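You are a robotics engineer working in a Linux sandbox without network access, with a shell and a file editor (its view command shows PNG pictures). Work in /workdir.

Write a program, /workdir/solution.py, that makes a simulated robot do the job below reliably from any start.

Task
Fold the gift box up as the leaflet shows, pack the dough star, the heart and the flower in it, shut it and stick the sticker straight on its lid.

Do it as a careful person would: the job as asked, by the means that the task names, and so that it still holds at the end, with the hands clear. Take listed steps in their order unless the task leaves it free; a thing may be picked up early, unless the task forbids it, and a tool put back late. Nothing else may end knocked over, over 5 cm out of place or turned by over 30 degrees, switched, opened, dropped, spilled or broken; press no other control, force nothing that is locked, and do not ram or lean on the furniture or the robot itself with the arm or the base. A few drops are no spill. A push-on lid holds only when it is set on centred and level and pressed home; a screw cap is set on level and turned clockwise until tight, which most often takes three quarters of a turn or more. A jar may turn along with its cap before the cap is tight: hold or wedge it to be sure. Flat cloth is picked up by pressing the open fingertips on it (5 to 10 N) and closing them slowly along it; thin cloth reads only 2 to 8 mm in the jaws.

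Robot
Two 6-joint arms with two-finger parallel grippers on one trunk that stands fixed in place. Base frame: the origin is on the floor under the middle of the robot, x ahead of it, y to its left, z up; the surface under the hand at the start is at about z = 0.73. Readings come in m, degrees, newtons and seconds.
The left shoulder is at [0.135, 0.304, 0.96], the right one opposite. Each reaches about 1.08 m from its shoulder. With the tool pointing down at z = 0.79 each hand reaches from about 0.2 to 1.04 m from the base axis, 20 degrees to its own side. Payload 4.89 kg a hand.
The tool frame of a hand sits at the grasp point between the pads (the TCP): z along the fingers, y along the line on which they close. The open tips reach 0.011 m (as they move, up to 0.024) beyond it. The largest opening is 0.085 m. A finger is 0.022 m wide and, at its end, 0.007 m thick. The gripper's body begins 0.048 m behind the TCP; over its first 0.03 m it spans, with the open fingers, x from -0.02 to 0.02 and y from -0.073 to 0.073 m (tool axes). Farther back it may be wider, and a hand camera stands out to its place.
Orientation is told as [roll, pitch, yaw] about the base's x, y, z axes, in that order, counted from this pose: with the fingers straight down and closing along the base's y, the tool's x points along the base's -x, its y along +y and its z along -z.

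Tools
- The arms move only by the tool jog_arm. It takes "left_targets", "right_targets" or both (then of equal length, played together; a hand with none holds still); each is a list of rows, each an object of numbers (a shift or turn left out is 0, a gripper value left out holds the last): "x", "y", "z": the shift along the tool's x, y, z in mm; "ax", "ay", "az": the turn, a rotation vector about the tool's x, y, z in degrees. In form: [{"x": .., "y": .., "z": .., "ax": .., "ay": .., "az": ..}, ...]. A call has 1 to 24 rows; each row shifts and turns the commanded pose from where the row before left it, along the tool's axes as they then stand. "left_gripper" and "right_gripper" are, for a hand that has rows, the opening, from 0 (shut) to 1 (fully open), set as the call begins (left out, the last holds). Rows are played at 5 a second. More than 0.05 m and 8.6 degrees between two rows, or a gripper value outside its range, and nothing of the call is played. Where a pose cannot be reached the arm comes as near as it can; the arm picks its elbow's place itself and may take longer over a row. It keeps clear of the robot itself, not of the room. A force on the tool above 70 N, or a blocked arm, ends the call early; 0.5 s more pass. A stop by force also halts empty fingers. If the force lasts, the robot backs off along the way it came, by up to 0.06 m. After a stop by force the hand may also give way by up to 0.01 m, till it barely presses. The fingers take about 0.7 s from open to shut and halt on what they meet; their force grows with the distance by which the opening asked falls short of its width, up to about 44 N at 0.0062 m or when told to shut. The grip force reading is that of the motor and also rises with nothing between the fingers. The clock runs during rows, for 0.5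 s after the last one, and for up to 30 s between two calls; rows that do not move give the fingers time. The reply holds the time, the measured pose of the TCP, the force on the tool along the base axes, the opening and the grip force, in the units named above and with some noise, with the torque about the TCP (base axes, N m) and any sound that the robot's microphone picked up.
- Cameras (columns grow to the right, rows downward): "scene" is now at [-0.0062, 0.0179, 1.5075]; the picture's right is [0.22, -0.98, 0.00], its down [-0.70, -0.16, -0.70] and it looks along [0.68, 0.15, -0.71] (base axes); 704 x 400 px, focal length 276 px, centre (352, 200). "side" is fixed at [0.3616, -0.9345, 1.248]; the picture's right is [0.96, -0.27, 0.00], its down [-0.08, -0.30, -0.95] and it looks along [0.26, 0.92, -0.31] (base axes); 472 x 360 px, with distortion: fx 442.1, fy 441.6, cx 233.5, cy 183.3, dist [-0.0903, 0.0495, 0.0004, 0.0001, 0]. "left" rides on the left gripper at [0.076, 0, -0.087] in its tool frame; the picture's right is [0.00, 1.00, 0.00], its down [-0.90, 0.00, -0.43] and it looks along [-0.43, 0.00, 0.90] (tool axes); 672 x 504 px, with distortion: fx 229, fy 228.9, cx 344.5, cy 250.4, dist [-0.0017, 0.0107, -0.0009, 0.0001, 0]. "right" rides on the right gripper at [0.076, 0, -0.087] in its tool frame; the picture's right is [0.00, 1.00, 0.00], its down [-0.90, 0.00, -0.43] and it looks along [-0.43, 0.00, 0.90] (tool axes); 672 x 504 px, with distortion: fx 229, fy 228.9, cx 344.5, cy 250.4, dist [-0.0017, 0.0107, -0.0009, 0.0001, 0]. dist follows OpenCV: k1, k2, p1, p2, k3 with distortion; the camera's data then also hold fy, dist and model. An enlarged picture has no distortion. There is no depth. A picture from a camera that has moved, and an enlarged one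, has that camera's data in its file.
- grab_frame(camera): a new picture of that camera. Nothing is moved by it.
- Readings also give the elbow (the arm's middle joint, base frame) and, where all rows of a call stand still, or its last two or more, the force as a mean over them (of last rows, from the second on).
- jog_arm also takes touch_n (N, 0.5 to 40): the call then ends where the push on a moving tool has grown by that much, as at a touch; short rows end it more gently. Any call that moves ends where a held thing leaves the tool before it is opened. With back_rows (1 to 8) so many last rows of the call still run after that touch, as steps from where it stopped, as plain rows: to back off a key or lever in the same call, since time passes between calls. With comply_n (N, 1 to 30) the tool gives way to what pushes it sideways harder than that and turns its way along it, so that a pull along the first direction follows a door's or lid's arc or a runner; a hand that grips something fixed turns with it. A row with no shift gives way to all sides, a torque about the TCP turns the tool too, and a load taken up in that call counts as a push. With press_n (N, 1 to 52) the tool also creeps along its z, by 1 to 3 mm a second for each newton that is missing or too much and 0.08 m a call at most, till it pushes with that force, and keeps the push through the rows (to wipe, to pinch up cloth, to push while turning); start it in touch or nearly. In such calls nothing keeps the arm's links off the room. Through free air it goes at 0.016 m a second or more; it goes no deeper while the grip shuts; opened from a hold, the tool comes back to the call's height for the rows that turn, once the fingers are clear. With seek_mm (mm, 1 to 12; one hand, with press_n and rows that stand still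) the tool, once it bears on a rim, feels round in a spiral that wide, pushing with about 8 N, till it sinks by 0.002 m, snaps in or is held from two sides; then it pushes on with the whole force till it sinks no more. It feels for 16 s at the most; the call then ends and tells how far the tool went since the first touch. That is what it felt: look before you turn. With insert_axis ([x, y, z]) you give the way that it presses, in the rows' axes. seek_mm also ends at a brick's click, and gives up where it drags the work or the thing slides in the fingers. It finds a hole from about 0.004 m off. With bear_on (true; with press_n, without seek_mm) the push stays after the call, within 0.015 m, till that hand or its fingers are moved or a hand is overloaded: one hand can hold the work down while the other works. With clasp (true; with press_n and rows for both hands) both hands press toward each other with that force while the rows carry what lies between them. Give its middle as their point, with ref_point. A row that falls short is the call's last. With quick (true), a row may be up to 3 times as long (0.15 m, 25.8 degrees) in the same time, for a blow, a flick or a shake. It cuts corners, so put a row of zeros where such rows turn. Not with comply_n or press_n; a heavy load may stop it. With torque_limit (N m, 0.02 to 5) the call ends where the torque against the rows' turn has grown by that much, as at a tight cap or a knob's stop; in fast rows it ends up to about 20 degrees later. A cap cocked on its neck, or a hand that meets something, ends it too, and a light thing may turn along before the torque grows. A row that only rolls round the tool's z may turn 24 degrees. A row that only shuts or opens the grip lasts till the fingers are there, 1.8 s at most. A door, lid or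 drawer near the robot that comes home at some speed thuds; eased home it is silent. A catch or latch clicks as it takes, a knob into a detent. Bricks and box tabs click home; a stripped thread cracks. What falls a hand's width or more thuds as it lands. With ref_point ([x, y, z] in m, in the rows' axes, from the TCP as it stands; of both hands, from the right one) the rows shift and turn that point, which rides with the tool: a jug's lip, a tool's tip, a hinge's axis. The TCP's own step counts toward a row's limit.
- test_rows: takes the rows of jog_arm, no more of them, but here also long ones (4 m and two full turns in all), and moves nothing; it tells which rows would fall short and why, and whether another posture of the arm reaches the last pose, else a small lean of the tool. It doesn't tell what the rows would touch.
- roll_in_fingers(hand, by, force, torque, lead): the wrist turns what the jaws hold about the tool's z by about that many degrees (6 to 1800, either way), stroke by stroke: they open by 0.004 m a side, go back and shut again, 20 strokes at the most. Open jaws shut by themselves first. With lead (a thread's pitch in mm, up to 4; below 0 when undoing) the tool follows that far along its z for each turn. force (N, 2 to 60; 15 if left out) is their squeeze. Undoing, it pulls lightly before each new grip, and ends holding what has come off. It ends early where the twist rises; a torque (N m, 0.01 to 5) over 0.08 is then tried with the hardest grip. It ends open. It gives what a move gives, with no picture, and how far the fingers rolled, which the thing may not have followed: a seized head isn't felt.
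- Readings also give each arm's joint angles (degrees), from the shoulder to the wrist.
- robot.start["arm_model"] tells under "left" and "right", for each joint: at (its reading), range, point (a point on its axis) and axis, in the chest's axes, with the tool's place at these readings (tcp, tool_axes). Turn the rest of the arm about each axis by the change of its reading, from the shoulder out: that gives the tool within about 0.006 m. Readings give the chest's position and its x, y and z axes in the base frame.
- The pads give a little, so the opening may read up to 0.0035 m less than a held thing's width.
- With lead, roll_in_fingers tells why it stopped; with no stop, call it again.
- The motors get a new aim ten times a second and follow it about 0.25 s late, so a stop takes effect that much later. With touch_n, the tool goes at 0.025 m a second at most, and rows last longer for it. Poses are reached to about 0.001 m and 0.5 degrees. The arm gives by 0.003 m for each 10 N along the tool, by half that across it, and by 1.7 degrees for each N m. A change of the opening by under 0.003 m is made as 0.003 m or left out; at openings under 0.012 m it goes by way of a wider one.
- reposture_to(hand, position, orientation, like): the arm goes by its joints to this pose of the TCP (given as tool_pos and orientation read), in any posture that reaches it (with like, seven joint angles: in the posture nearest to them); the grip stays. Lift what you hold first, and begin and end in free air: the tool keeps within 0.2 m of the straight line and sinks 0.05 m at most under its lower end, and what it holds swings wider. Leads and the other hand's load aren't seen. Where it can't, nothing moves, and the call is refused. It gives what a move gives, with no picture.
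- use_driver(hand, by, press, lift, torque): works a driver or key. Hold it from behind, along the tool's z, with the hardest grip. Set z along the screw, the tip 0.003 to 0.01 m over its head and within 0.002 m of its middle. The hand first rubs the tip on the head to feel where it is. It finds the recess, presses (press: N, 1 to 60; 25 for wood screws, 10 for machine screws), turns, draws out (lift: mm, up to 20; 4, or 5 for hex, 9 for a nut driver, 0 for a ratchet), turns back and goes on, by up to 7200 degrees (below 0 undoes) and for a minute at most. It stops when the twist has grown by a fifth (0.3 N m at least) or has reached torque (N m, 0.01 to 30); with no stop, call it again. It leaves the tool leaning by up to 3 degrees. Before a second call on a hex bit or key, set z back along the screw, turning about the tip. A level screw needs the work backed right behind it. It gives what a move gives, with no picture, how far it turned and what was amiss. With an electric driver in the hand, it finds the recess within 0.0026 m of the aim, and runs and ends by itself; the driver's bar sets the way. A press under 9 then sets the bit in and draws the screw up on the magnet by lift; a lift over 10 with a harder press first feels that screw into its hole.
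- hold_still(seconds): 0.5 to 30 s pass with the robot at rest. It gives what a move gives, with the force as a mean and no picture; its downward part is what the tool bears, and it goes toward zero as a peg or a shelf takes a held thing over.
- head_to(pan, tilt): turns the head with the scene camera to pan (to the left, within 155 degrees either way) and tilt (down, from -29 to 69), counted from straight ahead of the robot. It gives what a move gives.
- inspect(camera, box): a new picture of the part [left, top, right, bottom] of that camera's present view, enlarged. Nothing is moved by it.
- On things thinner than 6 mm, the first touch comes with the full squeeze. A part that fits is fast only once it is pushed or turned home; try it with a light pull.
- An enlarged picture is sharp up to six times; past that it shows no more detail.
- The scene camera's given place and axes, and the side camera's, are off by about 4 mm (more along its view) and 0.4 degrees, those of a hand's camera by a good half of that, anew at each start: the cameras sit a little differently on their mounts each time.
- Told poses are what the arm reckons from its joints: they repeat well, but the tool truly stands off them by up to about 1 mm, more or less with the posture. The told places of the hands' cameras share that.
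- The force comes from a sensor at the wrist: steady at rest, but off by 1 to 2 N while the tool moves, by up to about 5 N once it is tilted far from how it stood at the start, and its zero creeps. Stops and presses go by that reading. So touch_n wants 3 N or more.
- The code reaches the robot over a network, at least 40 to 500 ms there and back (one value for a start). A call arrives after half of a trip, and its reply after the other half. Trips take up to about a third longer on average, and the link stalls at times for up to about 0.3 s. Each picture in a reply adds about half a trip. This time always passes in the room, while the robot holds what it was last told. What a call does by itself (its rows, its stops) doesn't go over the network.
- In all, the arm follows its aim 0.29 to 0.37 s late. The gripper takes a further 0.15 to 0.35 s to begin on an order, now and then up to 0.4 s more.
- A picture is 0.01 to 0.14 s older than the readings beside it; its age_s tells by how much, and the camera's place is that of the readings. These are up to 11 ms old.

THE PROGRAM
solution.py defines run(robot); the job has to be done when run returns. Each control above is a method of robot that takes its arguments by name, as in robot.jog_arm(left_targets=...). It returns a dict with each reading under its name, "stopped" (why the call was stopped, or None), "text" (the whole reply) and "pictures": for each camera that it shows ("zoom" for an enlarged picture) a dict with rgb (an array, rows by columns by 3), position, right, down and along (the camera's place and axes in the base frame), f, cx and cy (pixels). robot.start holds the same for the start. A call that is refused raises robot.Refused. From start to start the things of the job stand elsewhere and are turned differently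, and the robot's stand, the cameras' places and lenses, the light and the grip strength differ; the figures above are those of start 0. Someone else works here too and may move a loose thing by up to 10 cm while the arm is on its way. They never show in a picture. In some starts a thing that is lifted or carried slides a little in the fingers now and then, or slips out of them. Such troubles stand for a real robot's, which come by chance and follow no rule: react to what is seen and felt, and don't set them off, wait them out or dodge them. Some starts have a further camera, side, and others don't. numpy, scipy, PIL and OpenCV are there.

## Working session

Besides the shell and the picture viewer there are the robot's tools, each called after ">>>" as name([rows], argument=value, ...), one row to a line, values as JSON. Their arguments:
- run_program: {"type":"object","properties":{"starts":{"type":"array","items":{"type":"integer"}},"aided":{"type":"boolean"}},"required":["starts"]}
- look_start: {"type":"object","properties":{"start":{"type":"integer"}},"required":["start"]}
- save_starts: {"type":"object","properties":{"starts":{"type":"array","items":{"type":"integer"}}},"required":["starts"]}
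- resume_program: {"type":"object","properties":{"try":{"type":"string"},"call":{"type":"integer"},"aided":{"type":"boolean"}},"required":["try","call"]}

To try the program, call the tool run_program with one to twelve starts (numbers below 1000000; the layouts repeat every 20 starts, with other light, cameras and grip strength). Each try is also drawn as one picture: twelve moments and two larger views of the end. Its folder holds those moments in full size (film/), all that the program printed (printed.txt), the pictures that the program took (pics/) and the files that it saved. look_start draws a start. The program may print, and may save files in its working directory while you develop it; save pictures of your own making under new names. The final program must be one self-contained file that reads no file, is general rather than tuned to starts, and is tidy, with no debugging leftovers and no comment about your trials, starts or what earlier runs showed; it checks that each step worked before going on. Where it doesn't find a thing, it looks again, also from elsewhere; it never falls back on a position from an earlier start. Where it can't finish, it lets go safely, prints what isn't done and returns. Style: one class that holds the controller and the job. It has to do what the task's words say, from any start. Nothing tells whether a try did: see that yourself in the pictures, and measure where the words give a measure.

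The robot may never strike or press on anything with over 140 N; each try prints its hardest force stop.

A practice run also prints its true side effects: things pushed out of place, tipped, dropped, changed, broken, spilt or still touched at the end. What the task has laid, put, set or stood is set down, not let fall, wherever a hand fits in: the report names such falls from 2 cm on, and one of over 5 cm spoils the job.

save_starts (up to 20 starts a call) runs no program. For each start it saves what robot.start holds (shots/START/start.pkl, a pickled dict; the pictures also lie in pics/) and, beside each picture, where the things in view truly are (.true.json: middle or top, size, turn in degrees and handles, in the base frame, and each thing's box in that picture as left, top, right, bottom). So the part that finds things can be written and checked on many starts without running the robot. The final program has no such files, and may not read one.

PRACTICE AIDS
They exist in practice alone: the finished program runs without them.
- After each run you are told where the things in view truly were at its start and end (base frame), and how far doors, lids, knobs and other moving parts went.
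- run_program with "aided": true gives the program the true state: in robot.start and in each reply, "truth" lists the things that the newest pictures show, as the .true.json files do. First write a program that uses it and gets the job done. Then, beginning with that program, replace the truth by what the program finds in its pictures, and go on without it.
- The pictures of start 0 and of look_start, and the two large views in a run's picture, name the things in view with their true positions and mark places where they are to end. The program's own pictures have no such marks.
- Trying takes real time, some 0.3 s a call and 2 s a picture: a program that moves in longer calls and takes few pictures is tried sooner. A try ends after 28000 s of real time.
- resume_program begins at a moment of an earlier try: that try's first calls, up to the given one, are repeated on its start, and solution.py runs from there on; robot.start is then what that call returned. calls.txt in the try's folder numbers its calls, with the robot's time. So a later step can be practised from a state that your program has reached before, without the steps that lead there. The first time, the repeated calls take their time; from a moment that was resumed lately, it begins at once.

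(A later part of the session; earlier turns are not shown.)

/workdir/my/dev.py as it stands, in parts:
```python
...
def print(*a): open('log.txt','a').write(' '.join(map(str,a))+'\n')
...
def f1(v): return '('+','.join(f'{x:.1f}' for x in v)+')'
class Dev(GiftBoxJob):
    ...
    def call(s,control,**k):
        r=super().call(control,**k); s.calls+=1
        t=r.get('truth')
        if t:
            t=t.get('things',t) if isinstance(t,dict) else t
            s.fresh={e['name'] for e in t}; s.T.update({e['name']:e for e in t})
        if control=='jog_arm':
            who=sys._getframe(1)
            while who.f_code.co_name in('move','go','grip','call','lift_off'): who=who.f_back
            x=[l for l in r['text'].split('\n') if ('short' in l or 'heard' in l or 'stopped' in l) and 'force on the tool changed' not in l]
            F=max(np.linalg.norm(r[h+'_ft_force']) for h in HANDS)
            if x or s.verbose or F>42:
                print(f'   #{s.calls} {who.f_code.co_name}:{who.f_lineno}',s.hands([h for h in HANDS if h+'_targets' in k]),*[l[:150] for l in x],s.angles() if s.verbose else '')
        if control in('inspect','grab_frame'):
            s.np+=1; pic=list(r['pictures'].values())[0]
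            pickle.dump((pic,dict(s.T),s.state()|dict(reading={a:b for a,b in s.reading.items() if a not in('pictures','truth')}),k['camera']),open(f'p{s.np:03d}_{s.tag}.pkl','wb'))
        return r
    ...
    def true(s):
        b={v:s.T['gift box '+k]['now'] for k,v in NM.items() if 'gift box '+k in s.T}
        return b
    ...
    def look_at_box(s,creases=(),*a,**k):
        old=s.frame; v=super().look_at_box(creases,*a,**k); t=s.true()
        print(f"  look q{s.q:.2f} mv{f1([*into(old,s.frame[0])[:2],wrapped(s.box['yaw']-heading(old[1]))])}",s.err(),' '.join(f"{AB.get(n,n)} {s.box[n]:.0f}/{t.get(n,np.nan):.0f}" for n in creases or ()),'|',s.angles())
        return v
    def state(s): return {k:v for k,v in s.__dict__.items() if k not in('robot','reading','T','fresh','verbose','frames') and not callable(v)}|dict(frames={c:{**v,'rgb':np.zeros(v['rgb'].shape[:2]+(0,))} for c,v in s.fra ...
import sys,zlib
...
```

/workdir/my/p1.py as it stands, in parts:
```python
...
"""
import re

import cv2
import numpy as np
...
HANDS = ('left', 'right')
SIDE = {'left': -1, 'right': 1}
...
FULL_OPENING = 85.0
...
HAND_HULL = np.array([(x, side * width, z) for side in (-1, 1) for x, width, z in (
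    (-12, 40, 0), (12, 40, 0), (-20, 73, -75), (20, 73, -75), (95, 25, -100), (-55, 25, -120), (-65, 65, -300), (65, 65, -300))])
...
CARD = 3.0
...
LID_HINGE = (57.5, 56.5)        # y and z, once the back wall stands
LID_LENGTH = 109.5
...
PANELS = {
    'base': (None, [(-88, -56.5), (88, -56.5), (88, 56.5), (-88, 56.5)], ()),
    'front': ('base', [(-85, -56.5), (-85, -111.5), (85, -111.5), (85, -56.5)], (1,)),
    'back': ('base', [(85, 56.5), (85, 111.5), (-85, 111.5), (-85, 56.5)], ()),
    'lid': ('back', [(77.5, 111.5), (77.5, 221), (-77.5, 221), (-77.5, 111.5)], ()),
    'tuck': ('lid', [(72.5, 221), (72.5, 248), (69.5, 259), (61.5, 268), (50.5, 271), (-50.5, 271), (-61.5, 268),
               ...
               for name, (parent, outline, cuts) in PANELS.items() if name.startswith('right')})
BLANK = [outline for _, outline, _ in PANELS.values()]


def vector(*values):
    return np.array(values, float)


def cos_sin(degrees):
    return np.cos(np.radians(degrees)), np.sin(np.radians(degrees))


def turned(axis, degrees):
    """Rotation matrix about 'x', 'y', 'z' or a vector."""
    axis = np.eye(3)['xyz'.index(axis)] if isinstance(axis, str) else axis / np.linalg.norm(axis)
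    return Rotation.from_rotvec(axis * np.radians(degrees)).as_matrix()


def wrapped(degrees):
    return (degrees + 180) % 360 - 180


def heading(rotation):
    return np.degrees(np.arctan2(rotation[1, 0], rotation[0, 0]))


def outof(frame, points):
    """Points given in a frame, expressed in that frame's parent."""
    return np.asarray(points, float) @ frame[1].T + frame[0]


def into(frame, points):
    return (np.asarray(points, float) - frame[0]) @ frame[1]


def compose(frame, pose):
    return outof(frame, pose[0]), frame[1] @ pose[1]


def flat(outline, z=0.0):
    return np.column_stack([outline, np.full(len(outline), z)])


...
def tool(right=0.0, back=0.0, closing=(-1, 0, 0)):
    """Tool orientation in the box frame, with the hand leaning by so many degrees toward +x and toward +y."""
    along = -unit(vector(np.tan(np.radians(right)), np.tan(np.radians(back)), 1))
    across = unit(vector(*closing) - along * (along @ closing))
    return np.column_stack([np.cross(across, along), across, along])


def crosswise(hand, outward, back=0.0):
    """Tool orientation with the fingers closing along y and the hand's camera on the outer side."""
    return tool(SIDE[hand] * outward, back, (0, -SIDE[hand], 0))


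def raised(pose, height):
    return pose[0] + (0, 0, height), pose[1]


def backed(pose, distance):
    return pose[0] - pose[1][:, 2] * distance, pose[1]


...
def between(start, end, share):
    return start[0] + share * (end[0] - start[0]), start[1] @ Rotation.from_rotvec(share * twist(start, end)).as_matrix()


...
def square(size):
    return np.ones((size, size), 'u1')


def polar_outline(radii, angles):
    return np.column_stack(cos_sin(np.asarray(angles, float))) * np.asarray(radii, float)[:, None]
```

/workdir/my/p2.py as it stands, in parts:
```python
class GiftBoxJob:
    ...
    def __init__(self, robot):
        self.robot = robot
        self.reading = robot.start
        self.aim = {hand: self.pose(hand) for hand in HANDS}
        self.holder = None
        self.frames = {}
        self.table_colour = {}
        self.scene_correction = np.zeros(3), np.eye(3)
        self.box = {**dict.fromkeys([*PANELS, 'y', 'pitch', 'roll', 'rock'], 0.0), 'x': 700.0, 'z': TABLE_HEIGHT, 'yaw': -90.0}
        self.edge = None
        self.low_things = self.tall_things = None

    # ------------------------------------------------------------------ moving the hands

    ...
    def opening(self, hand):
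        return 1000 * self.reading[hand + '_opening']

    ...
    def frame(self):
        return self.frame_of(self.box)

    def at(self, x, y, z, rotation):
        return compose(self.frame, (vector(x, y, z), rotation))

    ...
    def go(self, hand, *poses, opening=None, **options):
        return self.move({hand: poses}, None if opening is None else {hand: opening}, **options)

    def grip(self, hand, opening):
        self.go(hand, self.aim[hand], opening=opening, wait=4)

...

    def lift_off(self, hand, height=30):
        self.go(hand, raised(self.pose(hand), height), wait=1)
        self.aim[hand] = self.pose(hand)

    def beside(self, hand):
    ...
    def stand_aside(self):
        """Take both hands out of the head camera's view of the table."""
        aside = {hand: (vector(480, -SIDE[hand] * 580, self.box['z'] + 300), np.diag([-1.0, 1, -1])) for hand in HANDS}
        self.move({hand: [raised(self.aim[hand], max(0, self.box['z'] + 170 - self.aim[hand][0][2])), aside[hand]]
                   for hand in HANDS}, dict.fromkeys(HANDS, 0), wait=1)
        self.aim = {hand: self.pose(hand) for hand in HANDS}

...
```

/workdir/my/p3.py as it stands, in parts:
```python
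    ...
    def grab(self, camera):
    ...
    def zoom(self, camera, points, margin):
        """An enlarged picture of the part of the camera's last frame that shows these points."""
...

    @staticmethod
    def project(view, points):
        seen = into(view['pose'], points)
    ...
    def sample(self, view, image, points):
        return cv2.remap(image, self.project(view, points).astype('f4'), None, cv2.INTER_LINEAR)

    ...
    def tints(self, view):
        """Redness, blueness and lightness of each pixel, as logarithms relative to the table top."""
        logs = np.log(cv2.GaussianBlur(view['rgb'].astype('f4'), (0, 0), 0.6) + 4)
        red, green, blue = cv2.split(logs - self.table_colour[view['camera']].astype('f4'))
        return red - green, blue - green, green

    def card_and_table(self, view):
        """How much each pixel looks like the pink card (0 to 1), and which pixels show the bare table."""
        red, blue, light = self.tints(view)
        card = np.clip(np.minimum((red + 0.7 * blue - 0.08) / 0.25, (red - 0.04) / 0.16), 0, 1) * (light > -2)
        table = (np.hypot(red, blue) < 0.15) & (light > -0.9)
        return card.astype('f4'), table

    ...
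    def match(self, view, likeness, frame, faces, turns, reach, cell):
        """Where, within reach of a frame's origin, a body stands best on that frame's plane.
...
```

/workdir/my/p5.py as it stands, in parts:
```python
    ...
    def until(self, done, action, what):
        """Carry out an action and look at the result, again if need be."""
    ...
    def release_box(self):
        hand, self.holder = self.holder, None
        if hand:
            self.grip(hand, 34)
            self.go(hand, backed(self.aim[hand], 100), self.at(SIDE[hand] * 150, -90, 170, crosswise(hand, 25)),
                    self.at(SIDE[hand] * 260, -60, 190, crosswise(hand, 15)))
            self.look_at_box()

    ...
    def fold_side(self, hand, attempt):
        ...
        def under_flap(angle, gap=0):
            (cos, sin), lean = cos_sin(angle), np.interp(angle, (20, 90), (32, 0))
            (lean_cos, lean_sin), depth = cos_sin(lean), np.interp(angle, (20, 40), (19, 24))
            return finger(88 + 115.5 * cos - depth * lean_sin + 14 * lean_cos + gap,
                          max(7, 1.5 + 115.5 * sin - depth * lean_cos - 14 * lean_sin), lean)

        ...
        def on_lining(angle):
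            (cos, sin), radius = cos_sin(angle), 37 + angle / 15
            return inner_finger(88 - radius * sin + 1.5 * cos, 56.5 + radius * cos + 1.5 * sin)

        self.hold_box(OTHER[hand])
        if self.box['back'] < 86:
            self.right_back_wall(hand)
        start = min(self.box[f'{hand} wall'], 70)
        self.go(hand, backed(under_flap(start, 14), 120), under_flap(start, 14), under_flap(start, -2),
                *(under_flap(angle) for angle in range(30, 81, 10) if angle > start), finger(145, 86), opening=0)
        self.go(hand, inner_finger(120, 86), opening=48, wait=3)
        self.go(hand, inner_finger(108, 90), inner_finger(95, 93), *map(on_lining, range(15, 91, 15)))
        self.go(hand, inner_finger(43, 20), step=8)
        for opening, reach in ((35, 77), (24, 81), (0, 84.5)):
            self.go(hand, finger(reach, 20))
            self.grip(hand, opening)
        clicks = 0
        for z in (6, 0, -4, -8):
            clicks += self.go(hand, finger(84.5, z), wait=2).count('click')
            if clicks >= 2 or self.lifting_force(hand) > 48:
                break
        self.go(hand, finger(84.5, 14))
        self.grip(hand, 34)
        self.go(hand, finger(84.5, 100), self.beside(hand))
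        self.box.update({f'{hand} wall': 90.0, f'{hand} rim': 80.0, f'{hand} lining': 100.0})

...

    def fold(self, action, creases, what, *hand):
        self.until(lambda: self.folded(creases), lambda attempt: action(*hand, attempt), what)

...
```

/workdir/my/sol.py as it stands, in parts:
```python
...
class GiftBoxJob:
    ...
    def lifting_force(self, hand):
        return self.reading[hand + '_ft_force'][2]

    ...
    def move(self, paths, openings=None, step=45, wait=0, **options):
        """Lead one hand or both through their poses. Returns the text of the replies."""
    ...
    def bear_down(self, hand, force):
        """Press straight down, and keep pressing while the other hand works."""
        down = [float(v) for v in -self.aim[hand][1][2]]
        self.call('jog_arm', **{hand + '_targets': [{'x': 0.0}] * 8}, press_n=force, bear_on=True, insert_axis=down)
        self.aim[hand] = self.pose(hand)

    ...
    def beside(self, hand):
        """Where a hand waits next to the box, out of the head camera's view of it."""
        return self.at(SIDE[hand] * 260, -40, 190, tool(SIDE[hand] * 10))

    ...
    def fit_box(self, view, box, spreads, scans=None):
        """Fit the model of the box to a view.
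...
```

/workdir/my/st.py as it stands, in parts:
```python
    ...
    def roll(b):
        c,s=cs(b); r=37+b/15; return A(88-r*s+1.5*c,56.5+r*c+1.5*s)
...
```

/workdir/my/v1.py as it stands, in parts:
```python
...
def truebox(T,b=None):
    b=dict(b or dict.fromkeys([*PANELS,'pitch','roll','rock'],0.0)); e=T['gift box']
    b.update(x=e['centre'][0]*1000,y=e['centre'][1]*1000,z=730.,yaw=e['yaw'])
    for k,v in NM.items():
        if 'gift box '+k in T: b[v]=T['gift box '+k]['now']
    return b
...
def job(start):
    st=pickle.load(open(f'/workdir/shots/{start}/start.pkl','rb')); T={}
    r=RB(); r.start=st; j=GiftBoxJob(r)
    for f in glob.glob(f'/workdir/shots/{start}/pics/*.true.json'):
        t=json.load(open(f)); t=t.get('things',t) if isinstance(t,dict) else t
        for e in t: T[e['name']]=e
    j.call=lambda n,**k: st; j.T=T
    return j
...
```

```bash
cd /workdir; python - <<'E'
s=open('my/p1.py').read()
s=s.replace('''

def polar_outline(radii, angles):
    return np.column_stack(cos_sin(np.asarray(angles, float))) * np.asarray(radii, float)[:, None]
''','''

def layers(outline):
    """A dough shape as a stack of its outlines."""
    return [flat(outline, z) for z in np.linspace(0, DOUGH_HEIGHT, 4)]
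''')
s=s.replace('''BLANK = [outline for _, outline, _ in PANELS.values()]
''','''BLANK = [outline for _, outline, _ in PANELS.values()]

DOUGH_HEIGHT = 18.0
ROUND = np.radians(np.arange(0, 360, 6))
RAYS = np.column_stack([np.cos(ROUND), np.sin(ROUND)])
HALF_HEART = [(0, -25), (12, -15.5), (20.5, -6), (24.3, 4), (22.5, 11), (17.5, 15.5), (11, 16.5), (5, 14), (0, 9.3)]
# Each shape: its outline, its redness and blueness, the turn after which it looks the same, and how it is gripped (along
# x, round a point on x, at an opening that holds it without a dent); then the spot in the box where it is set down.
Shape = namedtuple('Shape', 'outline tint period grip_x opening spot')
SHAPES = {
    'star': Shape(-RAYS[::6] * np.tile([[28.4], [15.8]], (5, 1)), (0.47, -1.5), 72, -3.8, 46, (-14, 20)),
    'heart': Shape(np.array(HALF_HEART + [(-x, y) for x, y in HALF_HEART[-2:0:-1]]), (1.25, 0.3), 360, 0, 47.5, (-6, -23)),
    'flower': Shape(RAYS * (20.3 + 5.7 * np.abs(np.sin(3 * ROUND[:, None])) ** 0.8), (-1.28, 0.46), 60, 0, 45, (24, 21)),
}
''')
s=s.replace('import re\n','import re\nfrom collections import namedtuple\n')
open('my/p1.py','w').write(s)

s=open('my/p2.py').read()
s=s.replace('''    def lift_off(self, hand, height=30):
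        self.go(hand, raised(self.pose(hand), height), wait=1)
        self.aim[hand] = self.pose(hand)
''','''    def arrive(self, hand, *poses, **options):
        """Go to a pose in free air, and count the next moves from where the hand really comes to rest."""
        self.go(hand, *poses, wait=2, **options)
        self.aim[hand] = self.pose(hand)

    def lift_off(self, hand):
        self.arrive(hand, raised(self.pose(hand), 30))

    def reachable(self, hand, *poses):
        rows = list(map(row_between, [self.aim[hand], *poses], poses))
        text = self.call('test_rows', **{hand + '_targets': rows})['text']
        return 'short by' not in text and "robot's body" not in text
''')
s=s.replace('''        self.low_things = self.tall_things = None
''','''        self.low_things = self.tall_things = None
        self.packed = {}
''')
open('my/p2.py','w').write(s)
E
cat > my/p6.py <<'E'

    # ------------------------------------------------------------------ packing

    def likeness(self, view, name):
        """How much each pixel has the colour of a dough shape (0 to 1)."""
        def shares(red, blue):
            channels = np.exp(np.stack([red, 0 * red, blue], axis=-1))
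            return channels / channels.sum(axis=-1, keepdims=True)

        own = shares(*vector(*SHAPES[name].tint))
        unlike = np.linalg.norm(shares(*self.tints(view)[:2]) - own, axis=-1) / np.linalg.norm(own - 1 / 3)
        return np.clip((0.7 - unlike) / 0.3, 0, 1).astype('f4')

    def match_shape(self, view, name, near, reach):
        likeness, faces = self.likeness(view, name), layers(SHAPES[name].outline)
        half = SHAPES[name].period // 2
        _, rough = self.match(view, likeness, near, faces, range(-half, half, 12), reach, 2)
        return self.match(view, likeness, rough, faces, range(-10, 11, 2), 4, 0.7)

    def find_shape(self, name):
        """Search the table for a dough shape; the likeliest things of its colour get a closer look."""
        faces = layers(SHAPES[name].outline)
        for view in self.views():
            likeness, found = self.likeness(view, name), [(0.0, None)]
            while len(found) < 5 and found[-1][0] < 0.85:
                quality, rough = self.match(view, likeness, self.frame, faces, range(0, SHAPES[name].period, 12), 700, 4)
                if quality < 0.3:
                    break
                found.append(self.match_shape(self.zoom(view['camera'], outof(rough, faces[-1]), 40), name, rough, 12))
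                cv2.fillConvexPoly(likeness, cv2.convexHull(np.int32(self.project(view, outof(rough, np.vstack(faces))))), 0)
            quality, pose = max(found, key=lambda candidate: candidate[0])
            if quality > 0.7:
                return pose
        raise RuntimeError(f'the {name} is not to be seen')

    def look_inside(self, hand):
        """Note which shapes lie on the floor of the box, and where."""
        self.arrive(hand, self.at(0, -55, 150, tool(0, -10)), self.at(0, -25, 215, tool(0, 15)), opening=0)
        view = self.grab(hand)
        self.packed = {}
        for name in SHAPES:
            quality, pose = self.match_shape(view, name, raised(self.frame, CARD), 60)
            if quality > 0.6 and (np.abs(into(self.frame, pose[0])[:2]) < (66, 43)).all():
                self.packed[name] = into(self.frame, pose[0]), self.frame[1].T @ pose[1]

    def free_spot(self, name, turn):
        """The spot for a shape's grip, near its usual one, that keeps it and the fingers clear of the walls and the others."""
        shape = SHAPES[name]
        free = np.zeros((201, 201), 'u1')
        free[100 - 47:100 + 52, 100 - 72:100 + 73] = 1
        for other, pose in self.packed.items():
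            cv2.fillPoly(free, [np.int32(outof(pose, flat(SHAPES[other].outline))[:, :2] + 100.5)], 0)
        room = cv2.distanceTransform(free, cv2.DIST_L2, 5) - cv2.distanceTransform(1 - free, cv2.DIST_L2, 5)
        outline = (flat(shape.outline) @ turned('z', turn))[:, :2] - (shape.grip_x, 0)
        fingers = [(side * (shape.opening / 2 + x), y) for side in (-1, 1) for x in (0, 11) for y in (-14, 0, 11)]
        points = np.vstack([outline, (outline + np.roll(outline, 1, axis=0)) / 2, fingers])
        spots = np.mgrid[-25:26, -26:23].reshape(2, -1).T
        columns, rows = np.int32(spots[:, None] + points + 100.5).T
        clearances = room[rows, columns].min(axis=0)
        best = (np.minimum(clearances, 5) - np.linalg.norm(spots - shape.spot, axis=1) / 20).argmax()
        return spots[best], clearances[best]

    @staticmethod
    def grasp(place, lean):
        """The pose in which the fingers, leaning toward -y of a place, close round its middle just above its plane."""
        return compose(place, (vector(0, 0, 4 + 11 * cos_sin(lean)[1]), tool(0, -lean)))

    @staticmethod
    def grip_place(name, pose, turn):
        return compose(compose(pose, (np.zeros(3), turned('z', turn))), (vector(SHAPES[name].grip_x, 0, 0), np.eye(3)))

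    def carry_path(self, hand, grasp, lean):
        """Low over the table, from a grasp to a place beside the box."""
        x, y, _ = into(self.frame, grasp[0])
        lifted = raised(grasp, CARRY_HEIGHT)
        outside = lifted[0] + self.frame[1][:, 0] * SIDE[hand] * max(0, 230 - abs(x)) * (y > 30), lifted[1]
        return [lifted, outside, self.grasp(self.at(SIDE[hand] * 230, 0, CARRY_HEIGHT, np.eye(3)), lean)]

    def choose_grip(self, hand, name, pose):
        """The turn of the hand about a shape, and its lean, that keep it clear of the box and of other things."""
        view = self.frames['scene']
        other = (~self.card_and_table(view)[1] & (cv2.dilate(self.likeness(view, name), square(3)) < 0.3)).astype('f4')
        fingers = np.array([[(side * x, y, 8) for side in (-1, 1) for x in (34, 39, 44) for y in (-12, 0, 12)]])
        options = []
        for turn in range(0, 360, min(SHAPES[name].period, 180)):
            spot, clearance = self.free_spot(name, turn)
            lean = np.interp(spot[1], (-20, 20), (10, 24))
            place = self.grip_place(name, pose, turn)
            path = self.carry_path(hand, self.grasp(place, lean), lean)
            hull = into(self.frame, [outof(between(*leg, share), HAND_HULL) for leg in zip(path, path[1:]) for share in (0, 0.3, 0.6)])
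            room = np.linalg.norm(np.maximum(np.abs(hull - (0, 0, 100)) - (90, 60, 100), 0), axis=-1).min()
            cost = (abs(heading(self.frame[1].T @ place[1])) / 180 + max(0, 40 - room) / 10 - min(clearance, 3) / 3
                    + 6 * self.sample(view, other, outof(place, fingers)).mean())
            options.append((cost, turn, lean, spot, path))
        for _, turn, lean, spot, path in sorted(options, key=lambda option: option[0]):
            if self.reachable(hand, raised(path[0], 70), raised(path[0], -CARRY_HEIGHT), *path):
                return turn, lean, spot
        raise RuntimeError(f'the {name} is out of reach')

    def holds_dough(self, hand):
        return self.reading[hand + '_gripper_force'] > 0.5

    def pick_up(self, hand, name, pose, turn, lean):
        """Come down round a shape, watching it on the way, and take it gently. Returns the grasp, or None if it is gone."""
        shape = SHAPES[name]
        for height in (110, 40):
            self.arrive(hand, raised(self.grasp(self.grip_place(name, pose, turn), lean), height), opening=shape.opening + 20)
            quality, seen = self.match_shape(self.grab(hand), name, pose, 16)
            if quality < 0.65 or abs(heading(pose[1].T @ seen[1])) > 25:
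                return None
            pose = seen
        grasp = self.grasp(self.grip_place(name, pose, turn), lean)
        self.go(hand, raised(grasp, 28), grasp, step=15, wait=1)
        for tighter in (0, 1.5, 3):
            self.grip(hand, shape.opening - tighter)
            if self.holds_dough(hand):
                return grasp
            self.grip(hand, shape.opening + 8)
        return None

    def set_down(self, hand, name, spot, lean):
        """Carry the held shape over the side wall and set it on the floor of the box."""
        def over(x, y, height):
            return self.grasp(self.at(x, y, CARD + height, np.eye(3)), lean)

        x, y = spot
        self.go(hand, over(SIDE[hand] * 165, -20, 66), over(x, -24, 66), over(x, -22, 50), over(x, y - 3, 23), over(x, y, 20))
        self.go(hand, over(x, y, 0), step=8, wait=1)
        self.grip(hand, SHAPES[name].opening + 9)
        self.go(hand, over(x, y, 20), backed(over(x, y, 20), 100), step=25)

    def make_room(self, hand, name):
        """Slide the first shape toward the left wall, where the fingers could not have set it down."""
        def finger(x, z):
            return self.at(x, y, z, tool(0, -22))

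        start, y, _ = self.packed[name][0]
        if start > -35 and y > 0:
            self.go(hand, self.at(0, -55, 150, tool(0, -10)), backed(finger(start + 40, 32), 90), finger(start + 40, 32),
                    finger(start + 40, 12), opening=0)
            self.go(hand, finger(-15, 12), step=8, wait=1)
            self.go(hand, finger(-5, 13), finger(-5, 30), backed(finger(-5, 30), 100))
            self.look_inside(hand)

    def pack(self, name, attempt):
        self.release_box()
        pose = self.find_shape(name)
        self.look_at_box()
        x, y, _ = into(self.frame, pose[0])
        hand = 'left' if x < 0 else 'right'
        if abs(x) > 80 or abs(y) > 56:
            turn, lean, spot = self.choose_grip(hand, name, pose)
            grasp = self.pick_up(hand, name, pose, turn, lean)
            if not grasp:
                raise RuntimeError(f'the {name} is no longer where it was')
            self.arrive(hand, *self.carry_path(hand, grasp, lean))
            if not self.holds_dough(hand):
                raise RuntimeError(f'the {name} has slipped out of the fingers')
            self.look_at_box()
            self.set_down(hand, name, spot, lean)
        self.look_inside(hand)
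        if list(self.packed) == [name]:
            self.make_room(hand, name)
        self.go(hand, self.at(SIDE[hand] * 150, -50, 230, tool()))
E
python - <<'E'
s=open('/workdir/my/p1.py').read()
s=s.replace("DOUGH_HEIGHT = 18.0\n","DOUGH_HEIGHT = 18.0\nCARRY_HEIGHT = 44.0\n")
open('/workdir/my/p1.py','w').write(s)
s=open('/workdir/my/p3.py').read()
s=s.replace('''    @staticmethod
    def project(''','''    def views(self):
        """Pictures of the table to search: first the head camera's, then the hand cameras' from above."""
        self.stand_aside()
        yield self.grab('scene')
        for hand in HANDS:
            self.arrive(hand, (vector(self.box['x'] + 60, -SIDE[hand] * 260, self.box['z'] + 300), np.diag([-1.0, 1, -1])))
            view = self.grab(hand)
            yield view
            self.stand_aside()

    @staticmethod
    def project(''')
open('/workdir/my/p3.py','w').write(s)
s=open('/workdir/my/p5.py').read()
i=s.index("    def fold(self, action")
open('/workdir/my/p8.py','w').write('\n'+s[i:]+'''        for name in SHAPES:
            yield f'pack the {name}', lambda: self.until(lambda: name in self.packed, lambda attempt: self.pack(name, attempt), f'packing the {name}')
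''')
s=s[:i].rstrip()+'\n'
s=s.replace('''        for opening, reach in ((35, 77), (24, 81), (0, 84.5)):
            self.go(hand, finger(reach, 20))
            self.grip(hand, opening)
        clicks = 0
''','''        for opening, reach in ((35, 77), (24, 81), (0, 84.5)):
            self.go(hand, finger(reach, 17))
            self.grip(hand, opening)
        for z in (20, 23):
            if self.opening(hand) > 12:
                self.go(hand, finger(84.5, z), wait=2)
        clicks = 0
''')
s=s.replace('''        self.go(hand, backed(under_flap(start, 14), 120), under_flap(start, 14), under_flap(start, -2),
                *(under_flap(angle) for angle in range(30, 81, 10) if angle > start), finger(145, 86), opening=0)
''','''        self.arrive(hand, backed(under_flap(start, 14), 120), opening=0)
        self.go(hand, under_flap(start, 14), under_flap(start, -2),
                *(under_flap(angle) for angle in range(30, 81, 10) if angle > start), finger(145, 86))
''')
open('/workdir/my/p5.py','w').write(s)
s=open('/workdir/my/dev.py').read()
s=s.replace("    def state(s):",'''    def tp(s,n):
        e=s.T.get('dough star' if n=='star' else n)
        return f"{n}{f1(into(s.frame,1000*np.array(e['centre'])))}y{wrapped(e['yaw']-s.box['yaw']):.0f}t{e.get('tilt',0):.0f}" if e else ''
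    def match_shape(s,v,n,*a):
        q,p=super().match_shape(v,n,*a)
        if q>0.4: print(f"  {v['camera']} {n} q{q:.2f} {f1(into(s.frame,p[0]))}y{heading(s.frame[1].T@p[1]):.0f} true",s.tp(n))
        return q,p
    def choose_grip(s,*a):
        r=super().choose_grip(*a); print('  grip',r); return r
    def holds_dough(s,h):
        print('  force',s.reading[h+'_gripper_force'],f'o{s.opening(h):.1f}'); return super().holds_dough(h)
    def state(s):''')
s=s.replace("        if control in('inspect'","        if control=='test_rows' and (s.verbose or 'short' in r['text']): print('  test',r['text'][:300].replace('\\n',' '))\n        if control in('inspect'")
s=s.replace("'lift_off')","'lift_off','arrive')")
open('/workdir/my/dev.py','w').write(s)
E
cat > my/v8.py <<'E'
exec(open('/workdir/my/v1.py').read())
for s in range(20):
    j=job(s); j.box=truebox(j.T); v=j.grab('scene'); j.views=lambda:[v]; j.zoom=lambda *a:v; o=[]
    ms=j.match_shape
    def m(*a):
        q,p=ms(*a); o.append('%.2f'%q); return q,p
    j.match_shape=m
    for n in SHAPES:
        e=j.T['dough star' if n=='star' else n]; t=time.time()
        try: p=j.find_shape(n); d=p[0]-1000*np.array(e['centre']); o.append('%s(%.0f,%.0f,%.0f)'%(n[0],d[0],d[1],(heading(p[1])-e['yaw'])%SHAPES[n].period))
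        except RuntimeError: o.append('MISS')
    print(s,*o,'%.1fs'%(time.time()-t))
E
python my/v8.py
```

```text
0 0.78 0.75 0.72 s(-11,-9,52) 0.80 0.76 0.69 0.62 h(-232,235,341) 0.73 0.70 f(-12,-8,31) 0.1s
1 0.81 0.76 0.70 s(-0,2,54) 0.72 0.76 0.79 0.58 h(-261,237,84) 0.76 0.75 f(3,4,33) 0.1s
2 0.78 0.75 0.72 s(4,4,55) 0.75 0.80 0.70 0.57 h(-164,248,272) 0.70 0.67 f(7,2,42) 0.1s
3 0.83 0.76 0.73 s(9,2,55) 0.82 0.71 0.83 0.75 h(-111,338,302) 0.79 0.78 f(18,4,30) 0.1s
4 0.79 0.76 0.71 s(9,0,54) 0.76 0.79 0.67 0.76 h(-227,385,326) 0.78 0.72 f(9,-1,30) 0.1s
5 0.86 s(3,2,54) 0.78 0.70 0.79 0.76 h(-89,322,151) 0.79 0.27 f(8,2,36) 0.1s
6 0.75 0.75 0.71 s(-6,8,56) 0.70 0.80 0.75 0.57 h(-254,365,201) 0.72 0.69 f(-2,9,38) 0.1s
7 0.75 0.74 0.68 s(-5,9,53) 0.74 0.78 0.67 0.55 h(-226,279,149) 0.69 0.72 f(-192,515,31) 0.1s
8 0.74 0.74 0.72 s(2,-5,54) 0.80 0.68 0.76 0.58 h(-246,246,178) 0.72 0.71 f(2,-3,21) 0.1s
9 0.80 0.75 0.71 s(-0,3,54) 0.68 0.79 0.74 0.57 h(-280,283,131) 0.71 0.72 f(-98,410,22) 0.1s
10 0.76 0.75 0.72 s(19,6,53) 0.82 0.74 0.71 0.56 h(-78,391,147) 0.72 0.74 f(-228,446,22) 0.1s
11 0.82 0.76 0.72 s(6,5,54) 0.82 0.76 0.79 0.56 h(8,-2,0) 0.81 0.78 f(8,2,29) 0.1s
12 0.72 0.73 0.69 s(-155,180,24) 0.73 0.78 0.70 0.60 h(-80,288,17) 0.72 0.70 f(1,2,21) 0.1s
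13 0.80 0.75 0.71 s(6,2,55) 0.78 0.76 0.76 0.65 h(-8,231,301) 0.77 0.71 0.40 f(6,-1,37) 0.2s
14 0.78 0.77 0.72 s(12,1,54) 0.79 0.77 0.81 0.63 h(22,289,280) 0.80 0.79 f(11,-2,31) 0.1s
15 0.83 0.75 0.71 s(-6,7,54) 0.78 0.80 0.76 0.63 h(-146,206,331) 0.69 0.75 f(-224,409,24) 0.1s
16 0.80 0.76 0.71 s(4,10,54) 0.78 0.77 0.80 0.64 h(-36,287,194) 0.78 0.77 f(7,10,18) 0.1s
17 0.82 0.77 0.72 s(6,0,55) 0.76 0.76 0.80 0.65 h(-190,244,331) 0.78 0.78 f(-200,488,30) 0.1s
18 0.84 0.76 0.73 s(-3,4,55) 0.84 0.71 0.81 0.77 h(2,2,357) 0.83 0.78 0.40 f(-1,1,28) 0.2s
19 0.79 0.76 0.72 s(7,7,52) 0.73 0.79 0.76 0.64 h(-271,216,163) 0.79 0.74 f(6,6,33) 0.1s
```

```bash
cd /workdir; my/mk last=17 from=46:13 v=14
```

```text
resume 046_start10 call 138
```

>>> resume_program(try="046_start10", call=138, aided=true)

```text
start 10: the program ran to its end; ended at 479 s after 85 calls; force stops 0; side effects: none; picture: runs/047_start10/film.png
truly, at the start (base frame, m): gift box middle [0.664, 0.054, 0.731], turned -107.0 degrees; dough star middle [0.834, 0.434, 0.739], turned 124.0 degrees; gift box inside top [0.668, 0.053, 0.733], turned -107.0 degrees; heart middle [0.78, 0.271, 0.739], turned 62.0 degrees; flower middle [0.92, 0.309, 0.739], turned -65.0 degrees; sticker middle [0.738, -0.282, 0.805], turned -83.0 degrees; gift box right inner wall middle [0.611, -0.115, 0.731], turned to 0.0 degrees (shut 90.0, open 0.0); gift box right wall top middle [0.62, -0.086, 0.731], turned to 0.0 degrees (shut 90.0, open 0.0); gift box right outer wall middle [0.629, -0.057, 0.731], turned to -0.0 degrees (shut 90.0, open 0.0); gift box right front ear middle [0.552, -0.026, 0.731], turned to -0.0 degrees (shut 90.0, open 0.0); gift box right back ear middle [0.71, -0.076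, 0.731], turned to 0.0 degrees (shut 90.0, open 0.0); dough bead middle [0.76, 0.535, 0.748], turned 90.0 degrees; leg piece middle [0.679, 0.549, 0.735], turned 25.0 degrees; gift box front wall middle [0.584, 0.079, 0.731], turned to 0.0 degrees (shut 90.0, open 0.0); gift box right lid wing middle [0.795, -0.089, 0.731], turned to 0.0 degrees (shut 90.0, open 0.0); gift box back wall middle [0.744, 0.029, 0.731], turned to -0.0 degrees (shut 90.0, open 0.0)
truly, at the end (base frame, m): gift box middle [0.64, 0.038, 0.731], turned -89.0 degrees; dough star middle [0.66, 0.081, 0.742], turned 131.0 degrees; gift box inside top [0.644, 0.038, 0.733], turned -89.0 degrees; heart middle [0.621, 0.043, 0.742], turned 89.0 degrees; flower middle [0.662, 0.014, 0.742], turned -60.0 degrees; sticker middle [0.738, -0.282, 0.805], turned -83.0 degrees; gift box left lid wing middle [0.678, 0.116, 0.843], turned to 88.2 degrees (shut 90.0, open 0.0); gift box tuck flap middle [0.68, 0.039, 0.908], turned to 61.2 degrees (shut 90.0, open 0.0); gift box left wall top middle [0.639, 0.123, 0.787], turned to 80.7 degrees (shut 90.0, open 0.0); gift box lid middle [0.699, 0.039, 0.841], turned to -1.3 degrees (shut 90.0, open 0.0); gift box left front ear middle [0.607, 0.122, 0.758], turned to 89.5 degrees (shut 90.0, open 0.0); gift box left outer wall middle [0.639, 0.126, 0.759], turned to 89.6 degrees (shut 90.0, open 0.0); gift box left inner wall middle [0.639, 0.119, 0.761], turned to 98.5 degrees (shut 90.0, open 0.0); gift box left back ear middle [0.671, 0.124, 0.758], turned to 89.5 degrees (shut 90.0, open 0.0); gift box front wall middle [0.584, 0.037, 0.759], turned to 90.3 degrees (shut 90.0, open 0.0); gift box right lid wing middle [0.68, -0.039, 0.843], turned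 to 89.1 degrees (shut 90.0, open 0.0)
truly, parts that move: gift box right inner wall turns from 90 (shut) to 0 (open) degrees: 0 at the start, 0 to 109.5 on the way, 97.3 at the end; gift box right wall top turns from 90 (shut) to 0 (open) degrees: 0 at the start, 0 to 98.8 on the way, 81.9 at the end; gift box right outer wall turns from 90 (shut) to 0 (open) degrees: -0 at the start, -0 to 90.5 on the way, 89.5 at the end; gift box right front ear turns from 90 (shut) to 0 (open) degrees: -0 at the start, -0 to 92 on the way, 89.5 at the end; gift box right back ear turns from 90 (shut) to 0 (open) degrees: 0 at the start, 0 to 90.1 on the way, 89.5 at the end; gift box front wall turns from 90 (shut) to 0 (open) degrees: 0 at the start, 0 to 91.4 on the way, 90.3 at the end; gift box right lid wing turns from 90 (shut) to 0 (open) degrees: 0 at the start, 0 to 161.4 on the way, 89.1 at the end; gift box back wall turns from 90 (shut) to 0 (open) degrees: -0 at the start, -0 to 89.6 on the way, 89.4 at the end
```

```bash
cd /workdir; my/l | cut -c1-200
```

```text
== 047_start10
[13] fold the left wing #138 t=342 
  look q0.72 mv(0.4,0.4,-0.8) err(-1.4,-0.8,-0.1)  | Rwin=89
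  look q0.81 mv(1.8,-1.5,-0.2) err(-1.2,-0.4,0.1) Lwin 91/160 | Lwin=160
[14] pack the star #154 t=379 err(-1.2,-0.4,0.1)
   #155 stand_aside:275 L(-542.2,-152.8,299.9) F(-0.1,0.2,-0.2) o0.0 R(616.8,-170.5,300.1) F(-0.6,-0.1,-0.4) o0.0 
  scene star q0.91 (-393.6,201.3,0.0)y50 true star(-391.3,198.6,9.0)y-147t0
  look q0.83 mv(0.1,-0.0,-0.0) err(-1.3,-0.3,0.1)  | 
  test every row is in reach
  grip (288, np.float64(24.0), array([-14,  20]))
   #160 pick_up:1035 L(-397.1,202.4,118.8) F(-1.6,-0.1,-2.6) o66.3 Lwin=88
  left star q0.93 (-391.4,201.9,0.0)y50 true star(-391.4,198.5,9.0)y-147t0
   #162 pick_up:1035 L(-395.7,203.2,48.4) F(-1.1,0.0,-2.1) o66.3 
  left star q0.92 (-391.4,201.9,0.0)y50 true star(-391.4,198.5,9.0)y-147t0
   #164 pick_up:1041 L(-394.6,203.2,8.6) F(-0.7,-0.1,-2.2) o66.3 
   #165 pick_up:1043 L(-394.9,203.2,8.7) F(-0.7,0.0,-2.1) o47.2 stopped in row 5 (left hand): the held thing left the tool; the commanded pose is now the measured one 
   #166 pick_up:1043 L(-394.9,203.1,8.3) F(-0.8,-0.4,-2.2) o47.6 stopped in row 1 (left hand): the held thing left the tool; the commanded pose is now the measured one 
   #167 pick_up:1043 L(-394.9,203.1,8.9) F(-0.9,-0.2,-2.1) o47.2 stopped in row 1 (left hand): the held thing left the tool; the commanded pose is now the measured one 
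   #168 pick_up:1043 L(-394.9,203.1,8.9) F(-1.2,-0.5,-2.4) o47.2 
  force 1.0 o47.2
   #169 pack:1084 L(-230.0,-0.5,52.5) F(-1.2,0.4,-2.9) o47.2 
  force 0.9 o47.2
  look q0.84 mv(-0.1,-0.0,0.1) err(-1.2,-0.3,0.1)  | 
   #171 set_down:1055 L(-13.7,20.4,31.0) F(-0.5,-0.2,-2.3) o47.2 
   #172 set_down:1056 L(-13.9,20.6,11.3) F(-0.9,-0.3,-0.9) o47.2 
   #173 set_down:1057 L(-13.9,20.6,11.2) F(-0.8,-0.2,-2.7) o55.4 
   #174 set_down:1058 L(-13.5,-20.4,121.8) F(-0.7,0.3,-2.5) o55.4 
   #175 look_inside:966 L(0.7,-24.0,214.6) F(0.1,-0.4,0.8) o0.0 
  left star q0.74 (-12.0,19.3,3.0)y-2 true star(-8.9,17.8,12.0)y-129t0
   #177 make_room:1067 L(28.3,18.5,12.8) F(-1.3,-0.4,-1.5) o0.0 
   #178 make_room:1069 L(-15.1,18.2,12.0) F(-0.4,-0.3,-2.1) o0.0 
   #179 make_room:1070 L(-5.4,-18.8,122.6) F(-0.7,0.3,-2.1) o0.0 
   #180 look_inside:966 L(-0.5,-24.9,215.0) F(0.2,-0.1,1.1) o0.0 
  left star q0.84 (-45.9,23.6,3.0)y-14 true star(-43.9,20.4,12.0)y-140t0
   #182 pack:1092 L(-149.8,-50.4,230.3) F(0.4,0.1,-0.3) o0.0 
[15] pack the heart #182 t=419 err(-1.2,-0.3,0.1)
  scene heart q0.70 (512.6,153.9,0.0)y172 true heart(-229.0,142.3,9.0)y151t0
  scene heart q0.93 (-231.7,138.5,0.0)y150 true heart(-229.0,142.3,9.0)y151t0
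  look q0.84 mv(0.1,-0.0,-0.0) err(-1.3,-0.3,0.1)  | 
  grip (180, np.float64(10.0), array([ -6, -23]))
  left heart q0.90 (-230.3,139.7,0.0)y150 true heart(-229.2,142.2,9.0)y151t0
  left heart q0.90 (-230.7,139.1,0.0)y154 true heart(-229.2,142.2,9.0)y151t0
  force 2.5 o48.4
  force 2.1 o48.4
  look q0.84 mv(-0.1,0.0,0.0) err(-1.2,-0.3,0.1)  | 
  left star q0.83 (-45.9,23.6,3.0)y-14 true star(-43.9,20.4,12.0)y-140t0
  left heart q0.89 (-6.7,-22.6,3.0)y178 true heart(-6.5,-19.2,12.0)y178t0
[16] pack the flower #203 t=448 err(-1.2,-0.3,0.1)
  scene flower q0.93 (-265.2,284.8,0.0)y-4 true flower(-264.9,282.8,9.0)y24t0
  look q0.84 mv(0.0,-0.0,0.0) err(-1.2,-0.3,0.1)  | 
  grip (0, np.float64(24.0), array([24, 21]))
  left flower q0.91 (-264.4,285.4,0.0)y-4 true flower(-264.9,282.8,9.0)y24t0
  left flower q0.92 (-264.4,285.4,0.0)y-4 true flower(-264.9,282.8,9.0)y24t0
  force 2.5 o46.4
  force 2.1 o46.4
  look q0.83 mv(-0.0,0.0,0.0) err(-1.2,-0.3,0.1)  | 
  left star q0.82 (-42.8,23.0,3.0)y-14 true star(-40.9,19.3,12.0)y-140t0
  left heart q0.86 (-3.3,-22.6,3.0)y178 true heart(-3.5,-20.2,12.0)y178t0
  left flower q0.88 (26.5,22.5,3.0)y0 true flower(26.1,20.3,12.0)y29t0
end #223 t=479 err(1.8,-1.3,0.1)
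```

```bash
cd /workdir; python - <<'E'
s=open('my/p1.py').read()
s=s.replace("72, -3.8, 46, (-14, 20))","72, -3.8, 45, (-14, 20))").replace("45, (24, 21))","45, (19, 21))")
open('my/p1.py','w').write(s)
s=open('my/p6.py').read()
s=s.replace("np.mgrid[-25:26, -26:23]","np.mgrid[-20:21, -26:23]").replace("found[-1][0] < 0.85","found[-1][0] < 0.88").replace("if quality > 0.7:\n                return pose","if quality > 0.82:\n                return pose")
open('my/p6.py','w').write(s)
E
cat > my/p7.py <<'E'

    # ------------------------------------------------------------------ shutting the lid

    def swing_lid(self):
        """Straddle the corner between lid and tuck, swing it down, and let the tuck go behind the front wall."""
        def astride(angle, y=0, z=0):
            lid_normal, tuck_normal, closing = (vector(*cos_sin(a)) for a in (angle, angle + 116, angle / 2))
            corner = LID_HINGE + LID_LENGTH * vector(-lid_normal[1], lid_normal[0])
            middle = corner + np.linalg.solve([lid_normal, tuck_normal], (CARD / 2 - gap / 2 * lid_normal @ closing,
                                                                          CARD / 2 + gap / 2 * tuck_normal @ closing))
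            return self.at(30, *middle + (y, z), turned('x', angle / 2) @ crosswise('right', 10))

        gap, presser = 28, tool(-25, -15)
        self.move({'left': [self.at(-150, -60, 170, presser), self.at(-45, -60, 110, presser), self.at(-45, -60, 66, presser)],
                   'right': [self.at(200, 0, 270, crosswise('right', 10))]}, {'left': 0, 'right': gap}, wait=1)
        self.bear_down('left', 22)
        self.arrive('right', astride(0, 4, 110), astride(0, 4, 65))
        self.go('right', astride(0, 4, 25), *map(astride, (0, 10, 20, 30, 40, 55, 62, 68, 72)), step=10, wait=1)
        self.go('left', raised(self.pose('left'), 14), self.at(-70, -110, 90, presser), self.at(-200, -90, 170, presser))
        self.go('right', astride(72, -18), astride(72, -18, -10), step=6, wait=1)
        for z in (-20, -27):
            if self.lifting_force('right') < 8:
                self.go('right', astride(72, -18, z), step=6, wait=2)
        self.go('right', astride(72, -21), step=6)
        self.go('right', astride(72, -30, 60), self.at(200, -70, 200, crosswise('right', 20)), self.beside('right'))

    def shut(self, attempt):
        """Swing the lid down unless its tuck is in already; then press it home and hold it there while its crease settles."""
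        self.stand_aside()
        self.look_at_box(['lid', 'tuck'])
        if self.box['lid'] < 45:
            self.swing_lid()
        self.arrive('left', self.at(-60, -30, 150, tool(-10)), self.at(0, -30, 90, tool(-10)), opening=0)
        self.go('left', self.at(0, -30, 52, tool(-10)), step=5, wait=2)
        self.call('hold_still', seconds=10 + 10 * attempt)
        self.go('left', self.at(0, -30, 75, tool(-10)), self.at(-120, -30, 150, tool(-15)), self.beside('left'))
        self.box.update(lid=90.0, tuck=90.0)

    def is_shut(self):
        """The head camera shows that no flap stands out, the left hand's camera from the side that the lid is level."""
        self.look_at_box(['tuck'])
        self.arrive('left', self.at(-170, 0, 120, crosswise('left', 35)), self.at(-150, 0, 58, crosswise('left', 50)), opening=FULL_OPENING)
        profile, _ = self.fit_box(self.grab('left'), self.box, {'y': 3, 'z': 3, 'pitch': 0.3, 'lid': 10}, {'lid': (48, 90)})
        self.go('left', self.at(-170, 0, 120, crosswise('left', 35)), self.beside('left'))
        self.box['lid'] = profile['lid']
        return self.box['lid'] > 87 and self.box['tuck'] > 75
E
cat >> my/p8.py <<'E'
        yield 'shut the box', lambda: self.until(self.is_shut, self.shut, 'shutting')
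E
cat > my/x.py <<'E'
def extra(s):
    s.stand_aside(); s.grab('scene'); e=s.T['sticker']; S=(1000*np.array(e['centre']),turned('z',e['yaw']))
    s.zoom('scene',S[0][None],110)
    s.arrive('right',compose(S,(vector(0,-20,110),tool())),opening=60); s.grab('right')
    s.arrive('right',compose(S,(vector(0,20,70),tool(0,15)))); s.grab('right')
    print(e)
_st=Dev.steps
def steps(s):
    yield from _st(s)
    yield 'extra',lambda:extra(s)
Dev.steps=steps
_is=Dev.is_shut
def is_shut(s):
    r=_is(s); print('  shut?',r,s.box['lid'],s.box['tuck'],s.q,s.true()['lid']); return r
Dev.is_shut=is_shut
E
my/mk x from=47:16 v=17
```

```text
resume 047_start10 call 203
```

>>> resume_program(try="047_start10", call=203, aided=true)

```text
start 10: the program ran to its end; ended at 589 s after 57 calls; force stops 0; side effects: none; picture: runs/048_start10/film.png
truly, at the start (base frame, m): gift box middle [0.664, 0.054, 0.731], turned -107.0 degrees; dough star middle [0.834, 0.434, 0.739], turned 124.0 degrees; gift box inside top [0.668, 0.053, 0.733], turned -107.0 degrees; heart middle [0.78, 0.271, 0.739], turned 62.0 degrees; flower middle [0.92, 0.309, 0.739], turned -65.0 degrees; sticker middle [0.738, -0.282, 0.805], turned -83.0 degrees; gift box right inner wall middle [0.611, -0.115, 0.731], turned to 0.0 degrees (shut 90.0, open 0.0); gift box right wall top middle [0.62, -0.086, 0.731], turned to 0.0 degrees (shut 90.0, open 0.0); gift box right outer wall middle [0.629, -0.057, 0.731], turned to -0.0 degrees (shut 90.0, open 0.0); gift box right front ear middle [0.552, -0.026, 0.731], turned to -0.0 degrees (shut 90.0, open 0.0); gift box right back ear middle [0.71, -0.076, 0.731], turned to 0.0 degrees (shut 90.0, open 0.0); dough bead middle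 [0.76, 0.535, 0.748], turned 90.0 degrees; leg piece middle [0.679, 0.549, 0.735], turned 25.0 degrees; gift box front wall middle [0.584, 0.079, 0.731], turned to 0.0 degrees (shut 90.0, open 0.0); gift box right lid wing middle [0.795, -0.089, 0.731], turned to 0.0 degrees (shut 90.0, open 0.0); gift box back wall middle [0.744, 0.029, 0.731], turned to -0.0 degrees (shut 90.0, open 0.0)
truly, at the end (base frame, m): gift box middle [0.639, 0.038, 0.731], turned -91.0 degrees; dough star middle [0.659, 0.082, 0.742], turned 129.0 degrees; heart middle [0.619, 0.044, 0.742], turned 87.0 degrees; flower middle [0.659, 0.016, 0.742], turned -61.0 degrees; sticker middle [0.738, -0.282, 0.805], turned -83.0 degrees; sticker feeder middle [0.797, -0.274, 0.767], turned -83.0 degrees; yellow two-by-two brick middle [0.805, -0.396, 0.742], turned 94.0 degrees; yellow two-by-four brick middle [0.743, -0.415, 0.742], turned -92.0 degrees; black round brick middle [0.667, -0.386, 0.742], turned -92.0 degrees; red two-by-two sloped brick middle [0.867, -0.398, 0.742], turned 92.0 degrees; black round brick middle [0.668, -0.439, 0.742], turned 90.0 degrees; red two-by-three brick middle [0.804, -0.465, 0.742], turned 90.0 degrees; white two-by-two brick middle [0.743, -0.49, 0.742], turned 90.0 degrees; yellow two-by-three brick middle [0.679, -0.497, 0.742], turned 90.0 degrees; gift box right wall top middle [0.637, -0.047, 0.787], turned to 82.1 degrees (shut 90.0, open 0.0); gift box right outer wall middle [0.637, -0.05, 0.759], turned to 89.5 degrees (shut 90.0, open 0.0)
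truly, parts that move: gift box right inner wall turns from 90 (shut) to 0 (open) degrees: 0 at the start, 0 to 97.4 on the way, 97.1 at the end; gift box right wall top turns from 90 (shut) to 0 (open) degrees: 0 at the start, 0 to 82.1 on the way, 82.1 at the end; gift box right outer wall turns from 90 (shut) to 0 (open) degrees: -0 at the start, -0 to 89.6 on the way, 89.5 at the end; gift box right front ear turns from 90 (shut) to 0 (open) degrees: -0 at the start, -0 to 89.5 on the way, 89.5 at the end; gift box right back ear turns from 90 (shut) to 0 (open) degrees: 0 at the start, 0 to 89.5 on the way, 89.5 at the end; gift box front wall turns from 90 (shut) to 0 (open) degrees: 0 at the start, 0 to 91.4 on the way, 89.6 at the end; gift box right lid wing turns from 90 (shut) to 0 (open) degrees: 0 at the start, 0 to 89.3 on the way, 89.1 at the end; gift box back wall turns from 90 (shut) to 0 (open) degrees: -0 at the start, -0 to 91.3 on the way, 90.9 at the end
```

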